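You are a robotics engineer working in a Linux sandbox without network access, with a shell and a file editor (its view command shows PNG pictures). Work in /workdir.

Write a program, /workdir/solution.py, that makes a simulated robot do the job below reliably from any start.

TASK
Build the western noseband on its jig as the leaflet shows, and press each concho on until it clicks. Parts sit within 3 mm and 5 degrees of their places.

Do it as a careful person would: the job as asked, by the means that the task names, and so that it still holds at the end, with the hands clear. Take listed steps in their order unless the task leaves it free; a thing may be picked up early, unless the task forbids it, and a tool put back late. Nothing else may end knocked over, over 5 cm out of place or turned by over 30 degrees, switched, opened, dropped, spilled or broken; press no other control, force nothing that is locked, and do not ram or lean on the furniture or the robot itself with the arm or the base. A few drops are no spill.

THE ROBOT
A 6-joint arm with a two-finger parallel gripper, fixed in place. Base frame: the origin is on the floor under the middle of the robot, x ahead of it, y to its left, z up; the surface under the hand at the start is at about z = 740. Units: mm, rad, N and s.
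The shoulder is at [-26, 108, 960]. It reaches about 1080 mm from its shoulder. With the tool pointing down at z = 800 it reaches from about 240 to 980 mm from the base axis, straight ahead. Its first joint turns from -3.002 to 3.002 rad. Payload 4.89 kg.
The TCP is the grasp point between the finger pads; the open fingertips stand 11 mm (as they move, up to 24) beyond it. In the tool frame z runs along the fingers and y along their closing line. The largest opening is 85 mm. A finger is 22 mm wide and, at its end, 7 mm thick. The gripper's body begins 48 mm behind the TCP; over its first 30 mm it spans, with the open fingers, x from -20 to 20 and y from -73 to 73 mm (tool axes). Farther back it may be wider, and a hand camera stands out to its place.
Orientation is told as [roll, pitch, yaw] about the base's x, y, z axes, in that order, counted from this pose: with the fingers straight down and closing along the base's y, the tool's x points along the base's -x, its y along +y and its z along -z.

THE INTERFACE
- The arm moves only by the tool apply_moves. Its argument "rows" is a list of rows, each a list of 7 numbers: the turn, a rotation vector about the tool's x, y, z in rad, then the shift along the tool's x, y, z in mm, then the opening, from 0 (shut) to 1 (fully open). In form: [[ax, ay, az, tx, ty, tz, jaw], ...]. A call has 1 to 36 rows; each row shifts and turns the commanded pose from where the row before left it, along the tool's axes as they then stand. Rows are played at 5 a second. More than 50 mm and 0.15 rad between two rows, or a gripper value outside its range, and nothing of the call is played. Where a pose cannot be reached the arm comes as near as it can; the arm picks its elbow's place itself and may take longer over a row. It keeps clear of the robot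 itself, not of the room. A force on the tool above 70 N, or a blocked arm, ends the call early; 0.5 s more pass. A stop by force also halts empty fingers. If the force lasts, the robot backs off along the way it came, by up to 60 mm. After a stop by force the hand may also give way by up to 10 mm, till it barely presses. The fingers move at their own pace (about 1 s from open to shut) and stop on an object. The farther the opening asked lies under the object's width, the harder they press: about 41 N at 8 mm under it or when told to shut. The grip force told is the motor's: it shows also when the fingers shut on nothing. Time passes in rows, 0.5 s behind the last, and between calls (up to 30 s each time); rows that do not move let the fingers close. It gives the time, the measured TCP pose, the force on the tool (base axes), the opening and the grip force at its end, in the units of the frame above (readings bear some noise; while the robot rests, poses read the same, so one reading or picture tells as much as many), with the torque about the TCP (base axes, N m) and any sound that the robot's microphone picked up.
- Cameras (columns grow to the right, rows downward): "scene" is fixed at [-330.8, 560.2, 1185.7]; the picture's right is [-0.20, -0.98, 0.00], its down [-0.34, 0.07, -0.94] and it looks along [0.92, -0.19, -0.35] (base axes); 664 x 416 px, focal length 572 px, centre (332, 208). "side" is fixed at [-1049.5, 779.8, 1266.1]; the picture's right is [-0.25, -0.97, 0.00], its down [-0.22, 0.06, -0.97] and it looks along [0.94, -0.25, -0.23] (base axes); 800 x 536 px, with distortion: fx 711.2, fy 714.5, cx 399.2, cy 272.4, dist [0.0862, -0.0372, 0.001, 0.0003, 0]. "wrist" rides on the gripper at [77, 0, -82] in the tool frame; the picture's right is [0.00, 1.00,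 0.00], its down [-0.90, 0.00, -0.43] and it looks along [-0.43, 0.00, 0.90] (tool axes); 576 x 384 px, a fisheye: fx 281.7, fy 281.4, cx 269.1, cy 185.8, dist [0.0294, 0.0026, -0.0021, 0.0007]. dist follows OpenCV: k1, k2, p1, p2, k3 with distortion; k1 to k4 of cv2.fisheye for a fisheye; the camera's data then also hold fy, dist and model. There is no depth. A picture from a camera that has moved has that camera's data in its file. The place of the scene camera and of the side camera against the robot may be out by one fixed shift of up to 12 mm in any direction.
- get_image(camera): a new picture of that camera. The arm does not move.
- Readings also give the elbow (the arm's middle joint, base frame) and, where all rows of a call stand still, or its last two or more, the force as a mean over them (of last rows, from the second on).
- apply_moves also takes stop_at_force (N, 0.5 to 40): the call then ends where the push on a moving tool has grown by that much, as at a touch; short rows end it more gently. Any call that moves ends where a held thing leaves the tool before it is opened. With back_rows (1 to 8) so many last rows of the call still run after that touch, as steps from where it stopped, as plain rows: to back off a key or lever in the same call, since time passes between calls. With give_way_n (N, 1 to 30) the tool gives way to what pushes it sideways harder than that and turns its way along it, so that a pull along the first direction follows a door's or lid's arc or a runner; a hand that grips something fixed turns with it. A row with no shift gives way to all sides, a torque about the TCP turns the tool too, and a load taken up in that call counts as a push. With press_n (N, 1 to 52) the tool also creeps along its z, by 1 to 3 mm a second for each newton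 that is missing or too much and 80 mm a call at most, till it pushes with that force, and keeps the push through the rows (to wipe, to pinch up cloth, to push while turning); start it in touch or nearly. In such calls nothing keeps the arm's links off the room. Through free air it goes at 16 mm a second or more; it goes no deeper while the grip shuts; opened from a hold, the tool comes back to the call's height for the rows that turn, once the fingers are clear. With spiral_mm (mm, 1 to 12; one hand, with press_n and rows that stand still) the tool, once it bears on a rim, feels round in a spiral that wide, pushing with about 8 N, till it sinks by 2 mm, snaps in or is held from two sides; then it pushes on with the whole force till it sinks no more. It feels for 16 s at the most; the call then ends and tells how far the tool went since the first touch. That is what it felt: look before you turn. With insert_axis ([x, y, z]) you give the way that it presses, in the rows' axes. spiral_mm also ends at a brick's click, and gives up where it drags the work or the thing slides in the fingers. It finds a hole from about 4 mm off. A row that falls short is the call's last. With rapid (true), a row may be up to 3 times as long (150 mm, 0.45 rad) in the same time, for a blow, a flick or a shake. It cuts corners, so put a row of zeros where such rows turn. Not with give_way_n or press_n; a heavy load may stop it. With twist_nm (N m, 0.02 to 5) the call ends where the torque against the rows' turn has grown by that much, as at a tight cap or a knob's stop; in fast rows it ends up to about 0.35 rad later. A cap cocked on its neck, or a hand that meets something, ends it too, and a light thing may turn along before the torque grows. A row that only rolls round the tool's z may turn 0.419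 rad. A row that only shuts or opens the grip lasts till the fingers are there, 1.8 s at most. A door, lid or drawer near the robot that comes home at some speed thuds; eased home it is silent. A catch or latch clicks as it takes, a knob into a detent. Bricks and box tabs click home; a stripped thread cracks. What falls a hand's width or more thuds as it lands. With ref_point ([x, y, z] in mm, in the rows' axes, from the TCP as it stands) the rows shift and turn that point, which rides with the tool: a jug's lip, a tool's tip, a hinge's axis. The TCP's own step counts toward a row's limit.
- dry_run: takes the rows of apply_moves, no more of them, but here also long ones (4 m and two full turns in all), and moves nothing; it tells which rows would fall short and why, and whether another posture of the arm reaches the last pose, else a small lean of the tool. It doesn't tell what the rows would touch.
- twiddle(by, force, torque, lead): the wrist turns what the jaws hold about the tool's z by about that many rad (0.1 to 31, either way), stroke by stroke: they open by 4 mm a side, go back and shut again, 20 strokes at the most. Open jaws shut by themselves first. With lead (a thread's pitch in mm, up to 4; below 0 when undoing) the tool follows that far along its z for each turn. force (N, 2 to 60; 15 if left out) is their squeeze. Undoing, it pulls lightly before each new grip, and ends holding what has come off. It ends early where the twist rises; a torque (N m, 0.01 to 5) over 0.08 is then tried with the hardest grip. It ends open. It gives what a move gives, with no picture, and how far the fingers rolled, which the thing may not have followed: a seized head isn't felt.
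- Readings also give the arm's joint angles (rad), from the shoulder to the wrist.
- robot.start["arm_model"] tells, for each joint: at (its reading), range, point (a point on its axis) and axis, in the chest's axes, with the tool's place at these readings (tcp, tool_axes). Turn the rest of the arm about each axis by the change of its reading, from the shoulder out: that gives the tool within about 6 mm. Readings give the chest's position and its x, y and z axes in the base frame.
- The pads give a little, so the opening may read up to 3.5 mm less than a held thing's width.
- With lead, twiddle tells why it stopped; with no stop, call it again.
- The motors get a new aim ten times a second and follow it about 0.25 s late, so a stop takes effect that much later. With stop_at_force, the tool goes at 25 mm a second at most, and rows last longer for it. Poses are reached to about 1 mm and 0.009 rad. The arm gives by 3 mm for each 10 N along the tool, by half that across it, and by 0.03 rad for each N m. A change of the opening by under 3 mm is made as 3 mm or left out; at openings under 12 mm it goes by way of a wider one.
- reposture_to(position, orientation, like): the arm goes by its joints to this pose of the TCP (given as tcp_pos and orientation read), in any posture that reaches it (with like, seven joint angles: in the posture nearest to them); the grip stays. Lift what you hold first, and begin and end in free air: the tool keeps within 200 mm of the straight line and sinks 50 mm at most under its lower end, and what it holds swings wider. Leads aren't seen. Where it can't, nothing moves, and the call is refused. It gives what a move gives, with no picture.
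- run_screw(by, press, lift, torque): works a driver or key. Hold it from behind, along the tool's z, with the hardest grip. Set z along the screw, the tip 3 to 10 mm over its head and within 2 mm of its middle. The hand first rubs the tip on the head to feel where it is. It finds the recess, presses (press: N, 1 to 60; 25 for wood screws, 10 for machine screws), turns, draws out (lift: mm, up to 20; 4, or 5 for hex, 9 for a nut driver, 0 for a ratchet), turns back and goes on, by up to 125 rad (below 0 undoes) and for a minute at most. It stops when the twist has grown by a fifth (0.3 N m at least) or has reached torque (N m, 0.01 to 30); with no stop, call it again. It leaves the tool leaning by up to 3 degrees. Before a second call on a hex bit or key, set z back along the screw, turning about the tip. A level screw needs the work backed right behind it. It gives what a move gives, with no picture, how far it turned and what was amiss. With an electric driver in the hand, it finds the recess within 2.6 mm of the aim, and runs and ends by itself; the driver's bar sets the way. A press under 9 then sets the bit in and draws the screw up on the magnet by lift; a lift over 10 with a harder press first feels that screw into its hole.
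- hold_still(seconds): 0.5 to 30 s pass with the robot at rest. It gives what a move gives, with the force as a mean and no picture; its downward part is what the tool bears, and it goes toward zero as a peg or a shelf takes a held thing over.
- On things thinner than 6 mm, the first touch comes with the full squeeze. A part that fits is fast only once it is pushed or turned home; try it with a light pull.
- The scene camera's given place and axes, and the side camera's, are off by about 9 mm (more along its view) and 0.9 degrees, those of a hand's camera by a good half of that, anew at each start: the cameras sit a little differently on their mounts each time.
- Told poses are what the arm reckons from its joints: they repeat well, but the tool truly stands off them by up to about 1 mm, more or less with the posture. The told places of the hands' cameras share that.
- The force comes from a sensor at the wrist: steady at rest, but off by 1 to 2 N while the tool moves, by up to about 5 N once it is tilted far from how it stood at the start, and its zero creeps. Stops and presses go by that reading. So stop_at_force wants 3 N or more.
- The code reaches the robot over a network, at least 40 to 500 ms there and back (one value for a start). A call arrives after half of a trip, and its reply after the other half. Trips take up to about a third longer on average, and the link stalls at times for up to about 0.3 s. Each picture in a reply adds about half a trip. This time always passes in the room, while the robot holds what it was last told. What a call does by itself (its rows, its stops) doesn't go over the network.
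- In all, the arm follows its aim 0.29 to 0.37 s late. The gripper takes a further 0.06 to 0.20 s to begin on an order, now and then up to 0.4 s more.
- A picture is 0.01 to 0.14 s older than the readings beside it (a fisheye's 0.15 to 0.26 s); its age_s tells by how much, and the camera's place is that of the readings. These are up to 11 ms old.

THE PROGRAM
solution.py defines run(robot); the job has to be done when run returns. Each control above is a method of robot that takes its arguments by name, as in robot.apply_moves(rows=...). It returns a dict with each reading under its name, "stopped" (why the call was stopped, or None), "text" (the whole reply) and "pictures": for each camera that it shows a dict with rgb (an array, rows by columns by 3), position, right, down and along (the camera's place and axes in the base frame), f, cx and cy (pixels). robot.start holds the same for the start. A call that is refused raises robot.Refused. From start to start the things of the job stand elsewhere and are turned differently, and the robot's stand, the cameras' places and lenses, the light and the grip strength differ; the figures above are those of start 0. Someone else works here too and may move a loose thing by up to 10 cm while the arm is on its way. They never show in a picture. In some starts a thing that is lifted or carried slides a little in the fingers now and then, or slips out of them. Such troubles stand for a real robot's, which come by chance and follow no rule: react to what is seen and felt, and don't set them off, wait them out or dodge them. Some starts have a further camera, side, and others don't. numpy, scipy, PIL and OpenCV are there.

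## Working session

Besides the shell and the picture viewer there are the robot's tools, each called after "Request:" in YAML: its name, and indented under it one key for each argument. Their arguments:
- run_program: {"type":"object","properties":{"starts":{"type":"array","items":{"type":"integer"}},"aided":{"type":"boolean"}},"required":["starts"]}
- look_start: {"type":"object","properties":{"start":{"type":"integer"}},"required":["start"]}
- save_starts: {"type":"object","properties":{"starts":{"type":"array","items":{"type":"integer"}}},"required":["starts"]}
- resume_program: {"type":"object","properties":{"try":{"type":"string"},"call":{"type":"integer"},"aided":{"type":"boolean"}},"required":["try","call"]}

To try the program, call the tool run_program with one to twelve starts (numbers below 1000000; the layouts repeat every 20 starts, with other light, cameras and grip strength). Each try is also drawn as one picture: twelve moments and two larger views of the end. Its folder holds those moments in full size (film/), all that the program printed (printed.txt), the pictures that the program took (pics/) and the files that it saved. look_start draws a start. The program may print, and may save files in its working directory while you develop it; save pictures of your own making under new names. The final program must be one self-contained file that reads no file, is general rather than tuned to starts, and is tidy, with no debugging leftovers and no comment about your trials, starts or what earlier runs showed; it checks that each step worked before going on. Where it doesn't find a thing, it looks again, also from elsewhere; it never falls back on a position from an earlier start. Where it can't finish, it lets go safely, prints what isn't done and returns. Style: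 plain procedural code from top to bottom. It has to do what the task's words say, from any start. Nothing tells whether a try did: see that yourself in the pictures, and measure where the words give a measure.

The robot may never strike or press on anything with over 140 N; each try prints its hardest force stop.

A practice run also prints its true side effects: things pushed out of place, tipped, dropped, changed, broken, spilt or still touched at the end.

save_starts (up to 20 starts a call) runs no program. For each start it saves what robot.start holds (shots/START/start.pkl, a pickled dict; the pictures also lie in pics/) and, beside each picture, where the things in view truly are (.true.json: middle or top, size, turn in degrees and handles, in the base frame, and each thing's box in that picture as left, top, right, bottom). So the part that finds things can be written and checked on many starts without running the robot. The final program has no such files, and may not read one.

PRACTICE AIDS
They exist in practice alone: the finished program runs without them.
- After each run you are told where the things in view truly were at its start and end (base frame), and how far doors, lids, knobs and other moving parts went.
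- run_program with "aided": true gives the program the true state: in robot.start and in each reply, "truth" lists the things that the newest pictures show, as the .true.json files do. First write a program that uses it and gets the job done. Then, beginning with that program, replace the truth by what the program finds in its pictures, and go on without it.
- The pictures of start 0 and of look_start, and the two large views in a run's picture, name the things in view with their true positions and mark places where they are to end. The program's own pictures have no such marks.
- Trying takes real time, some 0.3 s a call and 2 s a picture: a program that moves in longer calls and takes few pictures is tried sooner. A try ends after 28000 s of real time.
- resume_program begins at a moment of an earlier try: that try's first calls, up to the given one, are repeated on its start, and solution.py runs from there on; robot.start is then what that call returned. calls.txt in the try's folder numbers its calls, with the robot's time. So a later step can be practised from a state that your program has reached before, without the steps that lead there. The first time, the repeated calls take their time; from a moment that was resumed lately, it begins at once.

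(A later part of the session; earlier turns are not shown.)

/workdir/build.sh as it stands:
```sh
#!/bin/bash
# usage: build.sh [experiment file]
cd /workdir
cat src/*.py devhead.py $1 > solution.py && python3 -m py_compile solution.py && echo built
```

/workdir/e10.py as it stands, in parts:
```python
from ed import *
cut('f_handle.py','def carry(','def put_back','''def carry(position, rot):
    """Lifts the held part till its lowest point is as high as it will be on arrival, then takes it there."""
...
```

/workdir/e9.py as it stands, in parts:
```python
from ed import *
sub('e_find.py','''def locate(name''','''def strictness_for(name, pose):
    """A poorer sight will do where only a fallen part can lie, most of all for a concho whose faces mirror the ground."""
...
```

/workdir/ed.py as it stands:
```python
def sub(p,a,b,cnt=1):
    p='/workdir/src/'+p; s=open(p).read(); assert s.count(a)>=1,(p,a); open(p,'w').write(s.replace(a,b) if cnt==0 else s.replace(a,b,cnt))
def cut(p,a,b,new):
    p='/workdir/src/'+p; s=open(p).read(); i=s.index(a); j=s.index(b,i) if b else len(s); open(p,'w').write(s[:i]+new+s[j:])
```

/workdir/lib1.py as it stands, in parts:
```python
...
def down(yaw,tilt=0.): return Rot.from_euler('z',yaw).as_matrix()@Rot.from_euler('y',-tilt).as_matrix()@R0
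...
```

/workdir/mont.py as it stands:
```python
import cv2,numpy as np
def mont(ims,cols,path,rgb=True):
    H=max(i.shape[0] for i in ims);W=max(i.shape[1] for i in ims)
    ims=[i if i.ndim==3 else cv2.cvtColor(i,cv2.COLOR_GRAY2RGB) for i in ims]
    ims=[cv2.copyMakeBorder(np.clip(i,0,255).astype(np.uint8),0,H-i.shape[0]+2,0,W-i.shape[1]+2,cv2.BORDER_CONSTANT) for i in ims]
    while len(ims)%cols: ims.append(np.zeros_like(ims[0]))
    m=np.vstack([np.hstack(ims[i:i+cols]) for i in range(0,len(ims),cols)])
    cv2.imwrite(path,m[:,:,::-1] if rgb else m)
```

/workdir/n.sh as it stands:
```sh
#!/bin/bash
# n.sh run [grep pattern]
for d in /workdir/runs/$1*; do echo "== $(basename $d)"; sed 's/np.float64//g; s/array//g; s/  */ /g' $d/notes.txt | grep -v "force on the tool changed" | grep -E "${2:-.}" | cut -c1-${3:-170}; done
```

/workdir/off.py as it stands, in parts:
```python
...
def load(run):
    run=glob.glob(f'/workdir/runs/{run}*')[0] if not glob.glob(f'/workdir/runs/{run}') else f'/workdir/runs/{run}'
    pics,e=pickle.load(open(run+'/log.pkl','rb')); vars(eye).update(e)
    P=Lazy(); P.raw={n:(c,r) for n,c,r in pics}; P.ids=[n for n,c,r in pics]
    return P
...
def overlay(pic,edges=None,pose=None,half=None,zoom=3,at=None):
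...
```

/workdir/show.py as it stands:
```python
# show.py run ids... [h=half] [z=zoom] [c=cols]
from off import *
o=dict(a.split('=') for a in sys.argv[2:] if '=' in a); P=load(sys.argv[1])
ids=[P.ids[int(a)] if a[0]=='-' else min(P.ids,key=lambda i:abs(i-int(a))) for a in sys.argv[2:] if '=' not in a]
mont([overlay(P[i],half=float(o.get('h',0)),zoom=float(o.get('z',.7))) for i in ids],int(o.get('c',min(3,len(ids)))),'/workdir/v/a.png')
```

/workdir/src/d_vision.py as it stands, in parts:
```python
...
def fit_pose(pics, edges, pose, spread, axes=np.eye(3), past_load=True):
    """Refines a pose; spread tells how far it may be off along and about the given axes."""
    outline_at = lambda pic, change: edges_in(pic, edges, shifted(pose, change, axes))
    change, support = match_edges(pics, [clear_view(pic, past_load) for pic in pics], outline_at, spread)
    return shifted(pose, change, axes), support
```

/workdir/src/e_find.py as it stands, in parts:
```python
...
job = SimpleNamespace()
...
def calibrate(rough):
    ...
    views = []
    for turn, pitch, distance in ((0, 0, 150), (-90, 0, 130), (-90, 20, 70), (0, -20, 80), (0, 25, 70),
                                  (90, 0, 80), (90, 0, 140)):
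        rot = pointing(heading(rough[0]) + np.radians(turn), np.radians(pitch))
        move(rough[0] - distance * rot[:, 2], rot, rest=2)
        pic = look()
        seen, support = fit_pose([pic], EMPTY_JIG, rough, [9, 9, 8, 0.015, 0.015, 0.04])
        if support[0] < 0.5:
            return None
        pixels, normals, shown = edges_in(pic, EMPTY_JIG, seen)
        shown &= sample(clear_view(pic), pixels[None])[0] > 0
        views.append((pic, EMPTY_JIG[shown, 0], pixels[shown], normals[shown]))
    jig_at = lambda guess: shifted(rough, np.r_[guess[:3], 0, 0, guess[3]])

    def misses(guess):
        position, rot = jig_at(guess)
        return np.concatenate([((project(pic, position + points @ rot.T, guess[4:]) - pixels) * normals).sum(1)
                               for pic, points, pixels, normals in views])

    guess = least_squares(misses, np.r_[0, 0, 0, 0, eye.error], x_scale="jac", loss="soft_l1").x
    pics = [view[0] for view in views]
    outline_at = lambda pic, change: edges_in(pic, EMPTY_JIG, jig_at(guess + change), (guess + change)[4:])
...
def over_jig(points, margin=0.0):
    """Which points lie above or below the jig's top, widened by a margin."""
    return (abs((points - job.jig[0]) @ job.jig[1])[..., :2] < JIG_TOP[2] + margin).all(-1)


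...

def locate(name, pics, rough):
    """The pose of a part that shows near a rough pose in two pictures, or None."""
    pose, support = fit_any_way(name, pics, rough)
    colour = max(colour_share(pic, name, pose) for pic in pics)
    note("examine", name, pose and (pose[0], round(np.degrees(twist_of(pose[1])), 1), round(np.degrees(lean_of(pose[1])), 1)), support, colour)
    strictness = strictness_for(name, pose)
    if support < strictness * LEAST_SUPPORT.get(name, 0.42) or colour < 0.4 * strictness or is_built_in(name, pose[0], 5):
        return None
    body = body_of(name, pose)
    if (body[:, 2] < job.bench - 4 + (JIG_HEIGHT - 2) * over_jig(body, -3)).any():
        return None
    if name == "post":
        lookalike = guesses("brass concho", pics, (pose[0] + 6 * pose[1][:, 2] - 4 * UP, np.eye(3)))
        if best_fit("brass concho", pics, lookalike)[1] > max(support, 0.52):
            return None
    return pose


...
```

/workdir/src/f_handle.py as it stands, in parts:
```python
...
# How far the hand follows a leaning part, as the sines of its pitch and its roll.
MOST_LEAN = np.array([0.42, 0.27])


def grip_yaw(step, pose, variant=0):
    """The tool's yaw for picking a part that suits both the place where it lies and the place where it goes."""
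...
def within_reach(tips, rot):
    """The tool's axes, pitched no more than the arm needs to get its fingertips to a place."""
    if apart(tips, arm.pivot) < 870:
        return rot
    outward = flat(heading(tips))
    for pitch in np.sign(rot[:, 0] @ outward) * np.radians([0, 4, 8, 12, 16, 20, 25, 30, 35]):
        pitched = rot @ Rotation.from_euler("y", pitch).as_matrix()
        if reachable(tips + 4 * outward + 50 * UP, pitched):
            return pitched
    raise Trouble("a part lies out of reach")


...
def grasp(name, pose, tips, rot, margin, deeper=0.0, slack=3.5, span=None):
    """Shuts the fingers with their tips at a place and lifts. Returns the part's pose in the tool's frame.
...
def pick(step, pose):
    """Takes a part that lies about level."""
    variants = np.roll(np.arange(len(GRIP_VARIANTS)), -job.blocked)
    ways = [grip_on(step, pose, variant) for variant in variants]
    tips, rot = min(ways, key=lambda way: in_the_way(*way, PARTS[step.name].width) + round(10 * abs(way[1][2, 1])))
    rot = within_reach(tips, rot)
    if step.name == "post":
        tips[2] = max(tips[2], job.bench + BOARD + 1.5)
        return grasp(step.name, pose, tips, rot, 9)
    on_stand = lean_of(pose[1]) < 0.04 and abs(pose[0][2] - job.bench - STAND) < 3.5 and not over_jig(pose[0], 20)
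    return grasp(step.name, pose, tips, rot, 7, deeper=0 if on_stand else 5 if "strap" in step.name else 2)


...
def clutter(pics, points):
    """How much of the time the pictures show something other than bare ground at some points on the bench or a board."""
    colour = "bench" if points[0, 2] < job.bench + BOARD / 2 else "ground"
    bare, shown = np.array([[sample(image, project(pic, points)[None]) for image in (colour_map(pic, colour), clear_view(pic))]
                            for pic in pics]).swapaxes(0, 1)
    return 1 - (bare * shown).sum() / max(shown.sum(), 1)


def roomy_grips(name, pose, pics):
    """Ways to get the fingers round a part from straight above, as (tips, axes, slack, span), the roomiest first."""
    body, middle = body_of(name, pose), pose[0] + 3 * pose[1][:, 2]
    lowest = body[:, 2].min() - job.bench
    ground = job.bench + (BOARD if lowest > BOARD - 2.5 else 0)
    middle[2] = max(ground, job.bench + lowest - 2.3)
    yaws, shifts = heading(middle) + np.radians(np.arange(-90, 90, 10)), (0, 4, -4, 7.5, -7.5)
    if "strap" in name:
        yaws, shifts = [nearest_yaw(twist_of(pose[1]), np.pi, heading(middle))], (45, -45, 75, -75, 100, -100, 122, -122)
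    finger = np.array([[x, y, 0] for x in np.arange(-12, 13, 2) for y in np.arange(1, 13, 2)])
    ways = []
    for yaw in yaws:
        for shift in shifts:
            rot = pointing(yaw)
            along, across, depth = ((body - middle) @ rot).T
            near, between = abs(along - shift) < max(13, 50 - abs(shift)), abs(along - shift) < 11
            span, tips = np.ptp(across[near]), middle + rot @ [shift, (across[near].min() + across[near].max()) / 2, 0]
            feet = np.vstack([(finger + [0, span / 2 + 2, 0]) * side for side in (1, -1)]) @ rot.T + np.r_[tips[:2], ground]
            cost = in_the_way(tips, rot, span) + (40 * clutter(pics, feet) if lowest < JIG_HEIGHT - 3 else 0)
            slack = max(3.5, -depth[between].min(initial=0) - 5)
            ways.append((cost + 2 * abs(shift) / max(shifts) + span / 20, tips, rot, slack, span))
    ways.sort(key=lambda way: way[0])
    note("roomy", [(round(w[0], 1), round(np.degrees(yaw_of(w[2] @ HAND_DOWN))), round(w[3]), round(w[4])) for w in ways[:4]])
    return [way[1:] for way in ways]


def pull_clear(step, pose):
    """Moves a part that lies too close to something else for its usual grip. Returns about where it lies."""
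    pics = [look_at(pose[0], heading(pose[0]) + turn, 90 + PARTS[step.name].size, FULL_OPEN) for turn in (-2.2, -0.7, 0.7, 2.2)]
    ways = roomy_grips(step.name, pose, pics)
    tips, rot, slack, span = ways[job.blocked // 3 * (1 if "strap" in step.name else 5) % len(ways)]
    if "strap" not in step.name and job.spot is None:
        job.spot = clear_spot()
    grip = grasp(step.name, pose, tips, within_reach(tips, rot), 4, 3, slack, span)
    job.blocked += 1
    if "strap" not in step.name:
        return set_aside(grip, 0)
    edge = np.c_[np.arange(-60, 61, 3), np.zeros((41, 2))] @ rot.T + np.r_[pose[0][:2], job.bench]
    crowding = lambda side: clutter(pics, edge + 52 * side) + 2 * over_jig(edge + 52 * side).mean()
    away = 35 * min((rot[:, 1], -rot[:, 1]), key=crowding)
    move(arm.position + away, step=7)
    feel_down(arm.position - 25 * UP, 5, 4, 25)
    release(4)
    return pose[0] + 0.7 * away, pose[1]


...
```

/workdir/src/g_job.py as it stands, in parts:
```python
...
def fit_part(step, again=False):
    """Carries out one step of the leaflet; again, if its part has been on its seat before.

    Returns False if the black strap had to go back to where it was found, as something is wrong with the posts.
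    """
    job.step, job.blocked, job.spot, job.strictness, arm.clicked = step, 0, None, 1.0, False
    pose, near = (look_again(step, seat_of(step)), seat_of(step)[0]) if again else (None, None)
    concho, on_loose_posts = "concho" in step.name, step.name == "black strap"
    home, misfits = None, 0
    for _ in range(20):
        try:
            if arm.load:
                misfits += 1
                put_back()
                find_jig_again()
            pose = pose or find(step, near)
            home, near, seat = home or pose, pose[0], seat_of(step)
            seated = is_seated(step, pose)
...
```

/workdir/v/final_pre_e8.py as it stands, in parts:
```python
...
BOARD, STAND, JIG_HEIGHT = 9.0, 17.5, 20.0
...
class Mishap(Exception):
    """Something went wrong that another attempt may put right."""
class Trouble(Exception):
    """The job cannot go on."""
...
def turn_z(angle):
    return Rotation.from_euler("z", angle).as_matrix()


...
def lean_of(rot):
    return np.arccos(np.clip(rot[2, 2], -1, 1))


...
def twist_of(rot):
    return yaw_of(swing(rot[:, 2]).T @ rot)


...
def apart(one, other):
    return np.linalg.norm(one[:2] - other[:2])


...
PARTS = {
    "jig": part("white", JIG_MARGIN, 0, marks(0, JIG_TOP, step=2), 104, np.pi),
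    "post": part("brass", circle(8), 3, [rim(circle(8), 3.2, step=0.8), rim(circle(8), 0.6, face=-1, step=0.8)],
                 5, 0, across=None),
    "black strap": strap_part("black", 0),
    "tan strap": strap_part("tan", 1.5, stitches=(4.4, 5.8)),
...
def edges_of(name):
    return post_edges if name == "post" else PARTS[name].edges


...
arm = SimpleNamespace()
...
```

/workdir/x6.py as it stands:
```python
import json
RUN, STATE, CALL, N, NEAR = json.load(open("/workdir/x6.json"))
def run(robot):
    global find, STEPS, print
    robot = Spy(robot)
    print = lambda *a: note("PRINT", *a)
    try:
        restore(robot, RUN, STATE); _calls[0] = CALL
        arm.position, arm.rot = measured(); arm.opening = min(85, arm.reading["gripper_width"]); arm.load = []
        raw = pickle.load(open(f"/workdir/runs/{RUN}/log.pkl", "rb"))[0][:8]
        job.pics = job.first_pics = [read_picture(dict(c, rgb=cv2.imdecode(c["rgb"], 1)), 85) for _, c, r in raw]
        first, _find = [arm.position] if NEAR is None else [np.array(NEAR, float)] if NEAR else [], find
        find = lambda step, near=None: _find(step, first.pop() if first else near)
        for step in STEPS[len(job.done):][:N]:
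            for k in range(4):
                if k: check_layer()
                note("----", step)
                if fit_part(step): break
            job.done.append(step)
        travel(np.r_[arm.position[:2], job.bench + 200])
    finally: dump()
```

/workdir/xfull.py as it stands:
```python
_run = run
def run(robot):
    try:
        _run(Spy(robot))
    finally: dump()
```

```bash
cd /workdir; ./n.sh 034_start108 . 200 | sed -n '/tan strap/,$p' | head -40; ./n.sh 034_start113 . 150 | awk '/red rosette., along/{p=1} /star concho., along/{p=0} p' | head -60;  ./n.sh 03[14] "gripped tan" 200
```

```text
[244] ---- Step(name='tan strap', along=0, height=3)
[244] candidates tan strap [(0.77, 917, 331)]
[248] examine tan strap (([917.06, 333.8 , 761.23]), (136.0), (0.0)) 0.70 1.00
[255] ! [922.01 334.88 788.97] o[0.035, -0.003, -0.77] F[1.7, 0.8, 17.4] w28.8/28.8 ['stopped in row 1: the held thing left the tool; the commanded pose is now the measured one']
[256] gripped tan strap [920.31 333.88 783.97] o[0.019, -0.009, -0.773] F[0.6, -2.2, 33.2] w25.9/39.0 [917.06 333.8 774.66] None
[257] MISHAP the fingers missed the part
[260] resync [ -1.07 1.83 -10.37] 28.38
[262] candidates tan strap [(0.64, 923, 343), (0.25, 1035, 261)]
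[266] examine tan strap (([926.42, 346.81, 757.61]), (134.9), (16.6)) 0.65 1.00
[397] ---- Step(name='red rosette', along=-60, height=9)
[397] candidates red rosette [(0.89, 316, 634), (0.88, 782, 127)]
[401] examine red rosette (([316.99, 634.27, 757.08]), (14.5), (0.0)) 0.80 1.00
[406] gripped red rosette [317.12 633.93 777.61] o[0.002, -0.002, 1.131] F[-0.6, -0.2, 0.7] w33.1/38.4 [316.99 634.27 777.71] None
[410] jig [-0.31 -0.21 0. ] -0.06 [0.89]
[410] in hand 0 [ 0.27 0.08 -0.31] [ 0.01 -0.52 -0.41] [0.73 0.78 0.78]
[415] felt 8.50 [-0.2, -0.4, 1.0]
[415] down [-0.12 -0.1 -3.5 ]
[421] examine red rosette (([584.93, 415.01, 770.04]), (-133.0), (0.0)) 0.78 1.00
[421] seated? [-0.17 -0.21 1.1 ] -0.00 0.00
[421] ---- Step(name='red rosette', along=60, height=9)
[425] examine red rosette (([782.79, 127.47, 757.48]), (12.8), (0.0)) 0.81 1.00
[430] gripped red rosette [782.87 127.49 778.23] o[-0.003, -0.002, 0.051] F[-0.7, 0.1, 0.2] w33.1/38.1 [782.79 127.47 778.11] None
[434] jig [-0.06 0.29 0. ] -0.01 [0.91]
[434] in hand 1 [ 1.48 0.15 -3.21] [-0.01 -0.24 -3.03] [0.66 0.8 0.81]
[437] felt 10.91 [-0.5, -0.6, 0.9]
[438] felt 11.01 [-0.7, -0.6, 1.0]
[438] down [ 0.36 -0.14 -6.01]
[441] jig [0.08 0.27 0. ] -0.03 [0.87]
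[441] in hand 1 [ 1.43 0.13 -3.12] [-0. -0.23 -2.98] [0.65 0.79 0.81]
[443] felt 10.76 [-0.9, 0.0, 0.7]
[444] felt 10.76 [-0.6, 0.0, 0.9]
[444] down [ 0. -0.48 -5.76]
[446] felt 10.96 [-0.6, -0.3, 1.3]
[447] felt 10.96 [-0.7, -0.4, 1.5]
[447] down [ 1.78 -0.41 -5.96]
[449] felt 10.86 [-2.3, -3.1, 1.5]
[450] felt 10.86 [-2.7, -3.3, 2.0]
[450] down [-0.68 -0.23 -5.86]
[453] jig [-0.02 -0.11 0. ] -0.02 [0.91]
[453] in hand 1 [ 1.52 0.1 -3.29] [ 0. -0.26 -2.82] [0.66 0.79 0.81]
[458] felt 15.23 [-0.9, -0.3, 1.7]
[459] felt 15.13 [-0.9, -0.2, 2.2]
[459] down [ -0.58 1.31 -10.13]
[464] felt 11.22 [-0.9, -0.2, 1.1]
[465] felt 11.22 [-0.9, 0.1, 1.0]
[465] down [ 0.28 -0.9 -6.22]
[469] felt 11.12 [-1.2, -0.3, 1.0]
[470] felt 11.12 [-1.1, -0.3, 1.2]
[470] down [ 2.94 -0.11 -6.12]
[473] felt 13.94 [-1.9, -1.1, 0.1]
[474] felt 12.44 [-2.1, -2.2, 1.4]
[474] down [-1.81 0.47 -7.43]
[474] MISHAP the part does not go onto its seat
[477] felt 8.41 [0.1, -0.4, 1.5]
[487] jig again [544.43 370.92 759.93] -132.96 [0.91 0.88]
[491] candidates red rosette [(0.93, 782, 126)]
[495] examine red rosette (([782.82, 127.13, 757.09]), (16.4), (0.0)) 0.81 1.00
[499] gripped red rosette [783.23 127.31 777.95] o[0.0, 0.0, 0.11] F[-0.7, -0.3, 0.8] w33.1/38.8 [782.82 127.13 777.72] None
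[503] jig [ 0.16 -0.15 0. ] -0.09 [0.89]
[503] in hand 0 [ 0.24 0.12 -0.21] [ 0.01 -0.36 -0.65] [0.79 0.81 0.81]
[505] felt 8.15 [0.0, 0.0, 0.8]
[505] down [ 0.12 -0.12 -3.15]
[511] examine red rosette (([503.74, 327.17, 770.37]), (-130.6), (0.0)) 0.73 1.00
[511] seated? [-0.3 0.1 1.44] 2.35 0.00
[517] jig [ 0.26 -0. 0. ] 0.07 [0.89]
[517] check dee clip [0.62] 0.71
[517] seated? [ 1.16 -0.11 0.47] -0.91 0.00
[517] check red rosette [0.8] 1.00
[517] seated? [-0.42 0.32 0.22] -0.01 0.00
== 031_start100
[184] gripped tan strap [907.99 211.73 773.46] o[-0.002, 0.0, -0.738] F[-0.8, -0.6, 0.0] w70.8/26.9 [908.13 211.22 773.4 ] None
== 031_start101
[192] gripped tan strap [887.33 366.61 773.53] o[0.002, -0.002, -0.841] F[-0.5, 1.3, 0.9] w70.8/26.2 [886.86 366.57 773.48] None
== 031_start102
[272] gripped tan strap [853.75 405.12 775.42] o[0.002, 0.002, -0.784] F[0.6, -0.5, 1.5] w71.3/40.1 [853.96 405.41 775.32] None
== 031_start103
[210] gripped tan strap [948.29 262.93 773.73] o[0.0, 0.067, 2.36] F[0.6, -0.2, 0.1] w70.7/26.4 [948.47 263.38 773.21] None
== 031_start104
== 031_start105
[213] gripped tan strap [915.99 277.75 772.67] o[-0.002, -0.004, -0.808] F[-0.2, -0.2, 0.5] w70.8/38.8 [915.85 277.17 773.06] None
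== 034_start106
[208] gripped tan strap [868.5 304.93 773.44] o[-0.002, -0.003, -0.778] F[-0.5, 0.2, 0.4] w70.9/33.5 [868.7 304.8 772.46] None
== 034_start107
[240] gripped tan strap [947.56 263.58 773.82] o[0.0, -0.07, -0.785] F[0.1, 0.3, 0.5] w70.8/34.0 [947.44 263.92 773.65] None
== 034_start108
[256] gripped tan strap [920.31 333.88 783.97] o[0.019, -0.009, -0.773] F[0.6, -2.2, 33.2] w25.9/39.0 [917.06 333.8 774.66] None
== 034_start109
[200] gripped tan strap [919.18 265.03 774.82] o[-0.004, -0.002, -0.819] F[1.4, 0.4, 2.6] w71.3/42.8 [918.79 265.09 774.17] None
== 034_start110
[208] gripped tan strap [882.11 238.99 772.73] o[0.0, -0.003, 2.379] F[-1.0, 0.2, 2.8] w71.2/43.0 [881.76 238.26 772.09] None
== 034_start111
[252] gripped tan strap [869.62 163.22 771.45] o[0.0, -0.002, -0.789] F[0.3, -0.2, 1.3] w70.7/36.2 [869.92 162.78 770.8 ] None
== 034_start112
[238] gripped tan strap [841.27 336.91 773.47] o[0.003, -0.002, 2.319] F[-0.1, 0.1, 0.4] w70.7/41.8 [841.39 336.74 773.2 ] None
== 034_start113
[232] gripped tan strap [778.7 257.38 773.87] o[0.005, -0.003, 2.327] F[0.1, -0.2, 0.8] w70.9/38.0 [778.58 257.44 773.4 ] None
```

```bash
cd /workdir && cat > t39.py <<'EOF'
import glob,re,numpy as np,collections
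Z=collections.defaultdict(list); S=collections.defaultdict(list)
for f in sorted(glob.glob('runs/0[23]*/notes.txt')):
    name=None; last=None
    for l in open(f):
        l=l.replace('np.float64','').replace('array','')
        if '----' in l: name=re.search(r"name='(.*?)'",l)[1]; first=True; last=None
        m=re.search(r'examine .*?\(\(\[(.*?)\]\), \((.*?)\), \((.*?)\)\) (\S+) (\S+)',l)
        if m: last=(float(m[1].split(',')[2]),float(m[3]))
        if 'gripped' in l and name and first and last:
            first=False
            if last[1]==0 and name!='post': Z[name].append(last[0])
for k,v in Z.items(): print(k,len(v),np.percentile(v,[0,5,25,50,75,95,100]).round(1))
EOF
python3 t39.py; python3 - <<'EOF'
import json,glob
f=sorted(glob.glob('/workdir/shots/*/pics/*wrist*.true.json')+glob.glob('/workdir/shots/*/*wrist*.true.json')+glob.glob('/workdir/shots/*/pics/*scene*.true.json'))[0]
d=json.load(open(f)); print(f)
for t in (d if isinstance(d,list) else d.get('things',d)): print({k:v for k,v in t.items() if k!='box'})
EOF
python3 show.py 034_start108 246 248 264 266 z=.9 c=2
```

```text
black strap 42 [757.9 758.1 758.6 758.9 759.3 760.3 761.1]
tan strap 37 [757.4 757.8 759.3 759.8 760.2 761.2 761.9]
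diamond 35 [757.3 757.4 757.9 758.2 758.6 759.5 759.8]
black rosette 67 [756.  756.5 757.  757.3 757.7 758.2 759. ]
dee clip 68 [757.4 757.7 758.5 758.8 759.2 759.5 761.1]
natural rosette 32 [741.3 756.9 757.2 757.6 757.9 758.2 759.4]
red rosette 64 [756.  756.5 757.1 757.5 757.9 758.3 759.6]
star concho 30 [755.7 756.3 756.8 757.  757.3 757.8 758.6]
silver concho 61 [755.9 756.2 756.7 757.  757.4 758.1 758.8]
brass concho 58 [754.9 755.6 756.3 756.6 756.9 758.  758.6]
/workdir/shots/0/pics/000_scene.true.json
{'name': 'noseband jig', 'centre': [621.0, 322.0, 750.0], 'size': [290.0, 104.0, 20.0], 'yaw': 21.0, 'tilt': 0, 'foot_top_z': [740.0, 760.0]}
{'name': 'rivet post', 'centre': [294.0, 460.0, 750.0], 'size': [16.0, 16.0, 20.0], 'yaw': -148.0, 'tilt': 0, 'foot_top_z': [740.0, 760.0]}
{'name': 'rivet post', 'centre': [443.0, 462.0, 759.0], 'size': [16.0, 16.0, 20.0], 'yaw': 118.0, 'tilt': 0, 'foot_top_z': [749.0, 769.0]}
{'name': 'rivet post', 'centre': [284.0, 610.0, 759.0], 'size': [16.0, 16.0, 20.0], 'yaw': 47.0, 'tilt': 0, 'foot_top_z': [749.0, 769.0]}
{'name': 'rivet post', 'centre': [375.0, 397.0, 759.0], 'size': [16.0, 16.0, 20.0], 'yaw': 37.0, 'tilt': 0, 'foot_top_z': [749.0, 769.0]}
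{'name': 'rivet post', 'centre': [426.0, 426.0, 759.0], 'size': [16.0, 16.0, 20.0], 'yaw': -33.0, 'tilt': 0, 'foot_top_z': [749.0, 769.0]}
{'name': 'black backing strap', 'centre': [483.0, 660.0, 760.0], 'size': [265.0, 74.0, 3.0], 'yaw': -45.0, 'tilt': 0, 'foot_top_z': [758.0, 761.0]}
{'name': 'tan stitched strap', 'centre': [908.0, 212.0, 760.0], 'size': [262.0, 71.0, 3.0], 'yaw': -42.0, 'tilt': 0, 'foot_top_z': [758.0, 761.0]}
{'name': 'turquoise diamond', 'centre': [850.0, 148.0, 759.0], 'size': [68.0, 56.0, 3.0], 'yaw': -42.0, 'tilt': 0, 'foot_top_z': [757.0, 760.0]}
{'name': 'black rosette', 'centre': [357.0, 664.0, 759.0], 'size': [42.0, 42.0, 3.0], 'yaw': -45.0, 'tilt': 0, 'foot_top_z': [757.0, 760.0]}
{'name': 'black rosette', 'centre': [778.0, 214.0, 759.0], 'size': [42.0, 42.0, 3.0], 'yaw': -42.0, 'tilt': 0, 'foot_top_z': [757.0, 760.0]}
{'name': 'red rosette', 'centre': [422.0, 599.0, 759.0], 'size': [34.0, 34.0, 3.0], 'yaw': -45.0, 'tilt': 0, 'foot_top_z': [757.0, 760.0]}
{'name': 'red rosette', 'centre': [923.0, 83.0, 759.0], 'size': [34.0, 34.0, 3.0], 'yaw': -42.0, 'tilt': 0, 'foot_top_z': [757.0, 760.0]}
{'name': 'natural rosette', 'centre': [487.0, 534.0, 759.0], 'size': [40.0, 40.0, 3.0], 'yaw': -45.0, 'tilt': 0, 'foot_top_z': [757.0, 760.0]}
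{'name': 'dee clip', 'centre': [330.0, 580.0, 761.0], 'size': [56.0, 31.0, 6.0], 'yaw': -45.0, 'tilt': 0, 'foot_top_z': [758.0, 764.0]}
{'name': 'dee clip', 'centre': [408.0, 503.0, 761.0], 'size': [56.0, 31.0, 6.0], 'yaw': -45.0, 'tilt': 0, 'foot_top_z': [758.0, 764.0]}
```

View /workdir/v/a.png

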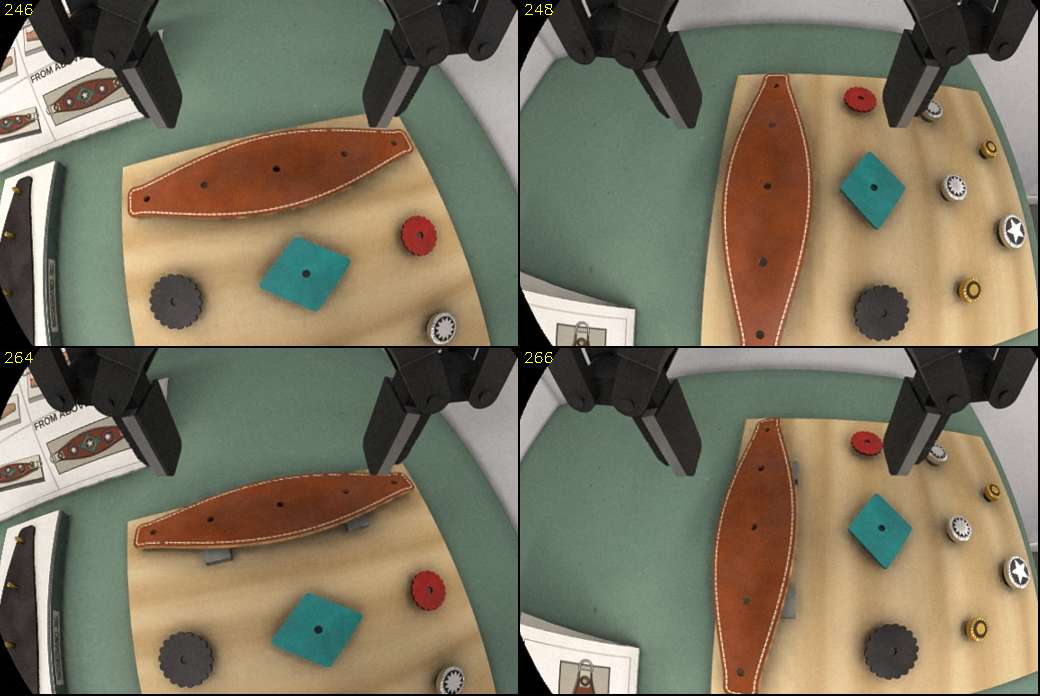

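```bash
cd /workdir && cat > e11.py <<'EOF'
from ed import *
sub('e_find.py','''def locate(name''','''def on_stand(name, pose):
    return (name != "post" and lean_of(pose[1]) < 0.04 and abs(pose[0][2] - job.bench - STAND) < 3 + PARTS[name].size / 50
            and not over_jig(pose[0], 20))


def locate(name''')
sub('e_find.py','''            return None
    return pose
''','''            return None
    if on_stand(name, pose):
        level = np.r_[pose[0][:2], job.bench + STAND], turn_z(twist_of(pose[1]))
        pose = fit_pose(pics, edges_of(name), level, [1, 1, 0, 0, 0, 0.01])[0]
    return pose
''')
sub('f_handle.py','''    on_stand = lean_of(pose[1]) < 0.04 and abs(pose[0][2] - job.bench - STAND) < 3.5 and not over_jig(pose[0], 20)
    return grasp(step.name, pose, tips, rot, 7, deeper=0 if on_stand else 5 if "strap" in step.name else 2)
''','''    return grasp(step.name, pose, tips, rot, 7, deeper=0 if on_stand(step.name, pose) else 5 if "strap" in step.name else 2)
''')
sub('f_handle.py','''    raise Trouble("a part lies out of reach")''','''    raise Mishap("the part lies too far off for this grip")''')
sub('f_handle.py','''            slack = max(3.5''','''            cost += max(0, apart(tips, arm.pivot) - FAR) / 2
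            slack = max(3.5''')
sub('f_handle.py','''    crowding = lambda side: clutter(pics, edge + 52 * side) + 2 * over_jig(edge + 52 * side).mean()
''','''    crowding = lambda side: (clutter(pics, edge + 52 * side) + 2 * over_jig(edge + 52 * side).mean()
                             + 2 * (apart(pose[0] + 35 * side, arm.pivot) > FAR))
''')
sub('f_handle.py','''MOST_LEAN = np.array([0.42, 0.27])
''','''MOST_LEAN = np.array([0.42, 0.27])
# From this distance on, the arm can hardly point straight down.
FAR = 905.0
''')
sub('f_handle.py','''    if apart(tips, arm.pivot) < 870:''','''    if apart(tips, arm.pivot) < FAR - 35:''')
EOF
python3 e11.py && python3 - <<'EOF'
import pickle
print(sorted(pickle.load(open('/workdir/runs/034_start108/states.pkl','rb'))))
EOF
echo '["034_start108", 244, 266, 1, null]' > x6.json; ./build.sh x6.py
```

```text
[32, 54, 78, 128, 152, 195, 244]
built
```

Request:
resume_program:
  try: "034_start108"
  call: 266

```text
start 108: the program crashed; ended at 884 s after 395 calls; force stops 0; side effects: none; picture: runs/035_start108/film.png
truly, at the start (base frame, mm): noseband jig middle [661.0, 483.0, 750.0], turned 46.0 degrees; rivet post middle [260.0, 624.0, 745.0], turned -47.0 degrees; rivet post middle [201.0, 691.0, 750.0], turned 57.0 degrees; rivet post middle [285.0, 708.0, 759.0], turned -153.0 degrees; rivet post middle [288.0, 605.0, 750.0], turned 52.0 degrees; rivet post middle [394.0, 541.0, 759.0], turned 23.0 degrees; black backing strap middle [483.0, 801.0, 760.0], turned -45.0 degrees; tan stitched strap middle [917.0, 335.0, 760.0], turned -43.0 degrees; turquoise diamond middle [858.0, 273.0, 759.0], turned -43.0 degrees; black rosette middle [357.0, 805.0, 759.0], turned -45.0 degrees; black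 rosette middle [787.0, 340.0, 759.0], turned -43.0 degrees; red rosette middle [422.0, 740.0, 759.0], turned -45.0 degrees; red rosette middle [929.0, 205.0, 759.0], turned -43.0 degrees; natural rosette middle [487.0, 675.0, 759.0], turned -45.0 degrees; dee clip middle [330.0, 722.0, 761.0], turned -45.0 degrees; dee clip middle [408.0, 644.0, 761.0], turned -45.0 degrees
truly, at the end (base frame, mm): noseband jig middle [661.0, 483.0, 750.0], turned 46.0 degrees; rivet post middle [662.0, 483.0, 767.0], turned -145.0 degrees; rivet post middle [583.0, 403.0, 767.0], turned 17.0 degrees; rivet post middle [619.0, 440.0, 767.0], turned 172.0 degrees; rivet post middle [704.0, 526.0, 767.0], turned 23.0 degrees; rivet post middle [740.0, 563.0, 767.0], turned 6.0 degrees; black backing strap middle [661.0, 484.0, 762.0], turned -135.0 degrees; tan stitched strap middle [968.0, 388.0, 747.0], turned -40.0 degrees; turquoise diamond middle [856.0, 273.0, 759.0], turned -43.0 degrees; black rosette middle [357.0, 805.0, 759.0], turned -45.0 degrees; black rosette middle [785.0, 340.0, 759.0], turned -44.0 degrees; red rosette middle [422.0, 740.0, 759.0], turned -45.0 degrees; red rosette middle [926.0, 205.0, 759.0], turned -43.0 degrees; natural rosette middle [487.0, 675.0, 759.0], turned -45.0 degrees; dee clip middle [330.0, 722.0, 761.0], turned -45.0 degrees; dee clip middle [408.0, 644.0, 761.0], turned -45.0 degrees
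Traceback (most recent call last):
  File "solution.py", line 1539, in run
    if fit_part(step): break
       ~~~~~~~~^^^^^^
  File "solution.py", line 1418, in fit_part
    raise Trouble(f"the {step.name} could not be fitted")
<run_path>.Trouble: the tan strap could not be fitted
```

```bash
cd /workdir && ./n.sh 035 "examine|MISH|roomy|gripped|felt|resync|!" 170 | head -40;  python3 -c "
from off import *
P=load('035_start108'); print(P.ids[:22])
mont([overlay(P[i],zoom=.6) for i in P.ids[2:26:3]],4,'v/a.png')"
```

```text
== 035_start108
[274] examine tan strap (([926.33, 346.23, 758.69]), (135.2), (18.1)) 0.62 1.00
[283] MISHAP the part lies too far off for this grip
[291] examine tan strap (([926.65, 346.45, 757.85]), (135.0), (14.4)) 0.71 1.00
[300] MISHAP the part lies too far off for this grip
[308] examine tan strap (([926.62, 346.44, 758.21]), (135.0), (17.4)) 0.66 1.00
[316] roomy [((28.2), -45, 19, 53), ((33.1), -45, 21, 64), ((33.2), -45, 17, 41), ((40.7), -45, 15, 30)]
[320] felt 14.82 [-0.4, -0.1, 1.4]
[322] gripped tan strap [874.77 400.37 784.17] o[0.007, -0.005, -0.784] F[0.8, 1.9, 11.4] w0.0/30.5 [873.87 399.77 765.44] 14.82
[323] MISHAP the fingers missed the part
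[332] examine tan strap (([942.38, 360. , 750.82]), (130.3), (14.3)) 0.72 1.00
[341] MISHAP the part lies too far off for this grip
[349] examine tan strap (([942.68, 359.83, 750.62]), (130.4), (14.2)) 0.70 1.00
[358] MISHAP the part lies too far off for this grip
[366] examine tan strap (([941.52, 358.84, 753.05]), (129.8), (14.8)) 0.73 1.00
[374] roomy [((36.4), -50, 10, 30), ((36.5), -50, 12, 41), ((38.3), -50, 15, 54), ((41.9), -50, 17, 65)]
[380] felt 10.95 [-0.6, 0.0, 1.0]
[382] gripped tan strap [877.09 438.5 774.45] o[0.002, -0.074, -0.873] F[-0.9, -0.1, 5.2] w0.0/29.3 [876.48 436.93 763.4 ] 10.95
[383] MISHAP the fingers missed the part
[392] examine tan strap (([967.83, 385.97, 746.59]), (139.6), (7.0)) 0.76 1.00
[401] MISHAP the part lies too far off for this grip
[409] examine tan strap (([968.01, 385.81, 746.71]), (139.8), (6.9)) 0.74 1.00
[418] MISHAP the part lies too far off for this grip
[426] examine tan strap (([967.82, 385.69, 746.22]), (139.7), (7.5)) 0.72 1.00
[434] roomy [((45.6), -40, 6, 31), ((48.3), -40, 6, 42), ((51.1), -40, 7, 55), ((56.0), -40, 8, 66)]
[444] felt 14.83 [0.7, -1.4, 1.8]
[445] felt 14.83 [1.0, -0.6, 1.7]
[445] MISHAP something is in the way of the fingers
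[454] examine tan strap (([967.82, 385.73, 746.71]), (139.8), (6.9)) 0.75 1.00
[463] MISHAP the part lies too far off for this grip
[471] examine tan strap (([967.98, 385.8 , 746.64]), (139.7), (7.0)) 0.75 1.00
[480] MISHAP the part lies too far off for this grip
[488] examine tan strap (([968.03, 385.76, 746.69]), (139.9), (7.0)) 0.76 1.00
[496] roomy [((45.6), -40, 7, 31), ((48.3), -40, 7, 42), ((51.0), -40, 8, 55), ((56.0), -40, 8, 66)]
[507] felt 14.85 [0.5, -1.1, 2.1]
[508] felt 14.85 [0.6, -0.5, 1.8]
[508] MISHAP something is in the way of the fingers
[517] examine tan strap (([967.94, 386.03, 746.22]), (139.7), (7.2)) 0.71 1.00
[526] MISHAP the part lies too far off for this grip
[534] examine tan strap (([967.95, 385.75, 746.61]), (139.8), (7.0)) 0.75 1.00
[268, 270, 272, 274, 285, 287, 289, 291, 302, 304, 306, 308, 310, 312, 314, 316, 326, 328, 330, 332, 343, 345]
```

View /workdir/v/a.png

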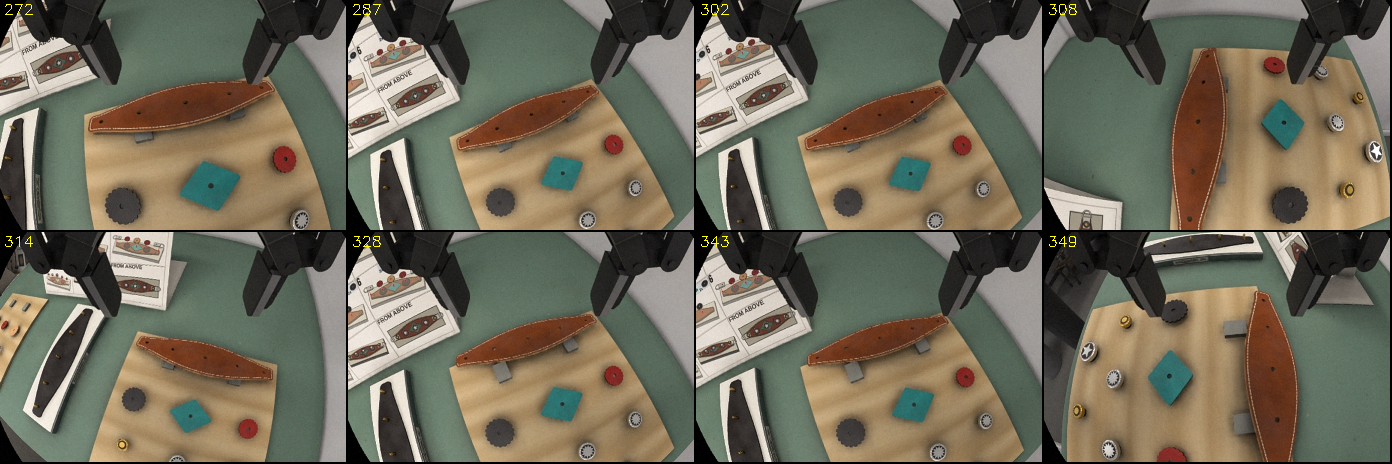

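```bash
cd /workdir && cat > e12.py <<'EOF'
from ed import *
sub('f_handle.py','''            slack = max(3.5, -depth[between].min(initial=0) - 5)
''','''            height = np.sort(-depth[between])
            slack = 3.5 if not len(height) else height[0] + tips[2] * 0 if False else max(3.5, height[-1] - 5)
''')
EOF
sed -n '/^def roomy_grips/,/^def tool_at/p' src/f_handle.py
```

```text
def roomy_grips(name, pose, pics):
    """Ways to get the fingers round a part from straight above, as (tips, axes, slack, span), the roomiest first."""
    body, middle = body_of(name, pose), pose[0] + 3 * pose[1][:, 2]
    lowest = body[:, 2].min() - job.bench
    ground = job.bench + (BOARD if lowest > BOARD - 2.5 else 0)
    middle[2] = max(ground, job.bench + lowest - 2.3)
    yaws, shifts = heading(middle) + np.radians(np.arange(-90, 90, 10)), (0, 4, -4, 7.5, -7.5)
    if "strap" in name:
        yaws, shifts = [nearest_yaw(twist_of(pose[1]), np.pi, heading(middle))], (45, -45, 75, -75, 100, -100, 122, -122)
    finger = np.array([[x, y, 0] for x in np.arange(-12, 13, 2) for y in np.arange(1, 13, 2)])
    ways = []
    for yaw in yaws:
        for shift in shifts:
            rot = pointing(yaw)
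            along, across, depth = ((body - middle) @ rot).T
            near, between = abs(along - shift) < max(13, 50 - abs(shift)), abs(along - shift) < 11
            span, tips = np.ptp(across[near]), middle + rot @ [shift, (across[near].min() + across[near].max()) / 2, 0]
            feet = np.vstack([(finger + [0, span / 2 + 2, 0]) * side for side in (1, -1)]) @ rot.T + np.r_[tips[:2], ground]
            cost = in_the_way(tips, rot, span) + (40 * clutter(pics, feet) if lowest < JIG_HEIGHT - 3 else 0)
            cost += max(0, apart(tips, arm.pivot) - FAR) / 2
            slack = max(3.5, -depth[between].min(initial=0) - 5)
            ways.append((cost + 2 * abs(shift) / max(shifts) + span / 20, tips, rot, slack, span))
    ways.sort(key=lambda way: way[0])
    note("roomy", [(round(w[0], 1), round(np.degrees(yaw_of(w[2] @ HAND_DOWN))), round(w[3]), round(w[4])) for w in ways[:4]])
    return [way[1:] for way in ways]


def pull_clear(step, pose):
    """Moves a part that lies too close to something else for its usual grip. Returns about where it lies."""
    pics = [look_at(pose[0], heading(pose[0]) + turn, 90 + PARTS[step.name].size, FULL_OPEN) for turn in (-2.2, -0.7, 0.7, 2.2)]
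    ways = roomy_grips(step.name, pose, pics)
    tips, rot, slack, span = ways[job.blocked // 3 * (1 if "strap" in step.name else 5) % len(ways)]
    if "strap" not in step.name and job.spot is None:
        job.spot = clear_spot()
    grip = grasp(step.name, pose, tips, within_reach(tips, rot), 4, 3, slack, span)
    job.blocked += 1
    if "strap" not in step.name:
        return set_aside(grip, 0)
    edge = np.c_[np.arange(-60, 61, 3), np.zeros((41, 2))] @ rot.T + np.r_[pose[0][:2], job.bench]
    crowding = lambda side: (clutter(pics, edge + 52 * side) + 2 * over_jig(edge + 52 * side).mean()
                             + 2 * (apart(pose[0] + 35 * side, arm.pivot) > FAR))
    away = 35 * min((rot[:, 1], -rot[:, 1]), key=crowding)
    move(arm.position + away, step=7)
    feel_down(arm.position - 25 * UP, 5, 4, 25)
    release(4)
    return pose[0] + 0.7 * away, pose[1]


def tool_at(pose, grip, period, wanted):
```

```bash
cd /workdir && cat > e12.py <<'EOF'
from ed import *
sub('f_handle.py','''            slack = max(3.5, -depth[between].min(initial=0) - 5)
''','''            slack = max(3.5, 1 - depth[between].max() if "strap" in name else -depth[between].min() - 5)
''')
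EOF
python3 e12.py; ./build.sh x6.py
```

```text
built
```

Request:
resume_program:
  try: "034_start108"
  call: 266

```text
start 108: the program ran to its end; ended at 819 s after 220 calls; force stops 0; side effects: none; picture: runs/036_start108/film.png
truly, at the start (base frame, mm): noseband jig middle [661.0, 483.0, 750.0], turned 46.0 degrees; rivet post middle [260.0, 624.0, 745.0], turned -47.0 degrees; rivet post middle [201.0, 691.0, 750.0], turned 57.0 degrees; rivet post middle [285.0, 708.0, 759.0], turned -153.0 degrees; rivet post middle [288.0, 605.0, 750.0], turned 52.0 degrees; rivet post middle [394.0, 541.0, 759.0], turned 23.0 degrees; black backing strap middle [483.0, 801.0, 760.0], turned -45.0 degrees; tan stitched strap middle [917.0, 335.0, 760.0], turned -43.0 degrees; turquoise diamond middle [858.0, 273.0, 759.0], turned -43.0 degrees; black rosette middle [357.0, 805.0, 759.0], turned -45.0 degrees; black rosette middle [787.0, 340.0, 759.0], turned -43.0 degrees; red rosette middle [422.0, 740.0, 759.0], turned -45.0 degrees; red rosette middle [929.0, 205.0, 759.0], turned -43.0 degrees; natural rosette middle [487.0, 675.0, 759.0], turned -45.0 degrees; dee clip middle [330.0, 722.0, 761.0], turned -45.0 degrees; dee clip middle [408.0, 644.0, 761.0], turned -45.0 degrees
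truly, at the end (base frame, mm): noseband jig middle [661.0, 483.0, 750.0], turned 46.0 degrees; rivet post middle [661.0, 484.0, 767.0], turned -146.0 degrees; rivet post middle [583.0, 403.0, 767.0], turned 12.0 degrees; rivet post middle [619.0, 441.0, 767.0], turned 170.0 degrees; rivet post middle [703.0, 526.0, 767.0], turned 23.0 degrees; rivet post middle [739.0, 564.0, 767.0], turned 9.0 degrees; black backing strap middle [661.0, 484.0, 762.0], turned -134.0 degrees; tan stitched strap middle [661.0, 484.0, 765.0], turned -134.0 degrees; turquoise diamond middle [854.0, 271.0, 759.0], turned -38.0 degrees; black rosette middle [357.0, 805.0, 759.0], turned -45.0 degrees; black rosette middle [783.0, 338.0, 759.0], turned -43.0 degrees; red rosette middle [422.0, 740.0, 759.0], turned -45.0 degrees; red rosette middle [926.0, 202.0, 759.0], turned -44.0 degrees; natural rosette middle [487.0, 675.0, 759.0], turned -45.0 degrees; dee clip middle [330.0, 722.0, 761.0], turned -45.0 degrees; dee clip middle [408.0, 644.0, 761.0], turned -45.0 degrees
```

```bash
cd /workdir && ./n.sh 036 "examine|MISH|roomy|gripped|felt|resync|!" 150 | head -40
```

```text
== 036_start108
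[274] examine tan strap (([927.15, 346.52, 756.56]), (134.7), (14.2)) 0.72 1.00
[283] MISHAP the part lies too far off for this grip
[291] examine tan strap (([926.44, 346.72, 757.9 ]), (135.0), (16.1)) 0.68 1.00
[300] MISHAP the part lies too far off for this grip
[308] examine tan strap (([926.35, 346.26, 758.59]), (135.2), (13.9)) 0.73 1.00
[316] roomy [((3.8), -45, 5, 30), ((4.2), -45, 4, 41), ((9.2), -45, 4, 54), ((10.7), -45, 4, 65)]
[320] felt 2.10 [0.1, 0.4, 1.0]
[322] gripped tan strap [840. 432.78 773.36] o[0.0, -0.003, -0.78] F[0.4, 0.0, 2.4] w30.8/38.6 [840.03 432.49 773.46] 2.10
[325] felt 17.20 [0.6, 0.3, 2.0]
[331] examine tan strap (([895.69, 284.69, 762.5 ]), (127.8), (0.0)) 0.65 1.00
[338] gripped tan strap [906.62 271.69 774.69] o[-0.01, 0.004, 2.229] F[-0.7, 1.4, 5.6] w71.3/38.3 [906.36 271.24 772.14] None
[350] felt 13.71 [0.1, -0.1, 0.0]
[351] felt 12.91 [0.3, 0.0, 0.9]
[357] examine tan strap (([633.54, 508.22, 761.69]), (49.5), (0.0)) 0.58 1.00
[360] felt 4.89 [-0.3, 0.2, 2.0]
[362] gripped tan strap [648.3 520.95 787.52] o[0.007, -0.005, 0.86] F[4.1, -3.1, 24.4] w23.2/38.5 [644.58 521.15 775.13] 4.89
[363] MISHAP the fingers missed the part
[372] examine tan strap (([616.91, 521.97, 755.79]), (49.7), (12.2)) 0.62 1.00
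[376] felt 1.46 [0.2, 0.5, 1.6]
[378] gripped tan strap [631.27 535.08 781.58] o[-0.206, 0.009, 0.864] F[7.8, -8.3, 29.4] w37.6/33.2 [626. 536.97 768.52] 1.46
[379] MISHAP the fingers missed the part
[388] examine tan strap (([606.12, 534.46, 753.43]), (48.4), (14.0)) 0.62 1.00
[396] roomy [((7.0), 48, 6, 30), ((24.5), 48, 7, 54), ((26.9), 48, 6, 41), ((36.6), 48, 4, 54)]
[400] felt 19.25 [-0.7, -0.2, 2.3]
[401] felt 19.25 [-0.9, -0.2, 1.9]
[401] MISHAP something is in the way of the fingers
[410] examine tan strap (([606.36, 534.38, 753.51]), (48.4), (14.7)) 0.63 1.00
[413] felt 1.66 [0.4, -0.6, 1.7]
[415] gripped tan strap [603.28 540.69 777.67] o[-0.254, 0.007, 0.848] F[-6.1, 7.6, 22.3] w20.9/7.4 [604. 536.85 766.51] 1.66
[416] MISHAP the fingers missed the part
[425] examine tan strap (([598.63, 543.49, 738.79]), (46.7), (0.0)) 0.56 1.00
[428] felt 23.92 [-0.7, 0.4, 2.4]
[429] felt 23.62 [-0.5, 0.6, 2.2]
[429] MISHAP something is in the way of the fingers
[438] examine tan strap (([597.83, 543.73, 740.73]), (46.6), (0.0)) 0.70 1.00
[446] roomy [((4.0), 47, 4, 31), ((4.0), 47, 4, 31), ((4.2), 47, 4, 42), ((19.7), 47, 4, 42)]
[453] gripped tan strap [666.69 616.39 763.02] o[0.0, -0.006, 0.813] F[-1.4, 1.3, 9.5] w41.6/37.0 [666.5 616.42 763.23] None
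[456] felt 14.00 [-0.1, 0.0, 1.1]
[462] examine tan strap (([572.31, 565.74, 742.82]), (45.9), (0.0)) 0.70 1.00
```

```bash
cd /workdir && sed -i 's/for _ in range(20):/for _ in range(30):/' src/g_job.py
./build.sh xfull.py
```

```text
built
```

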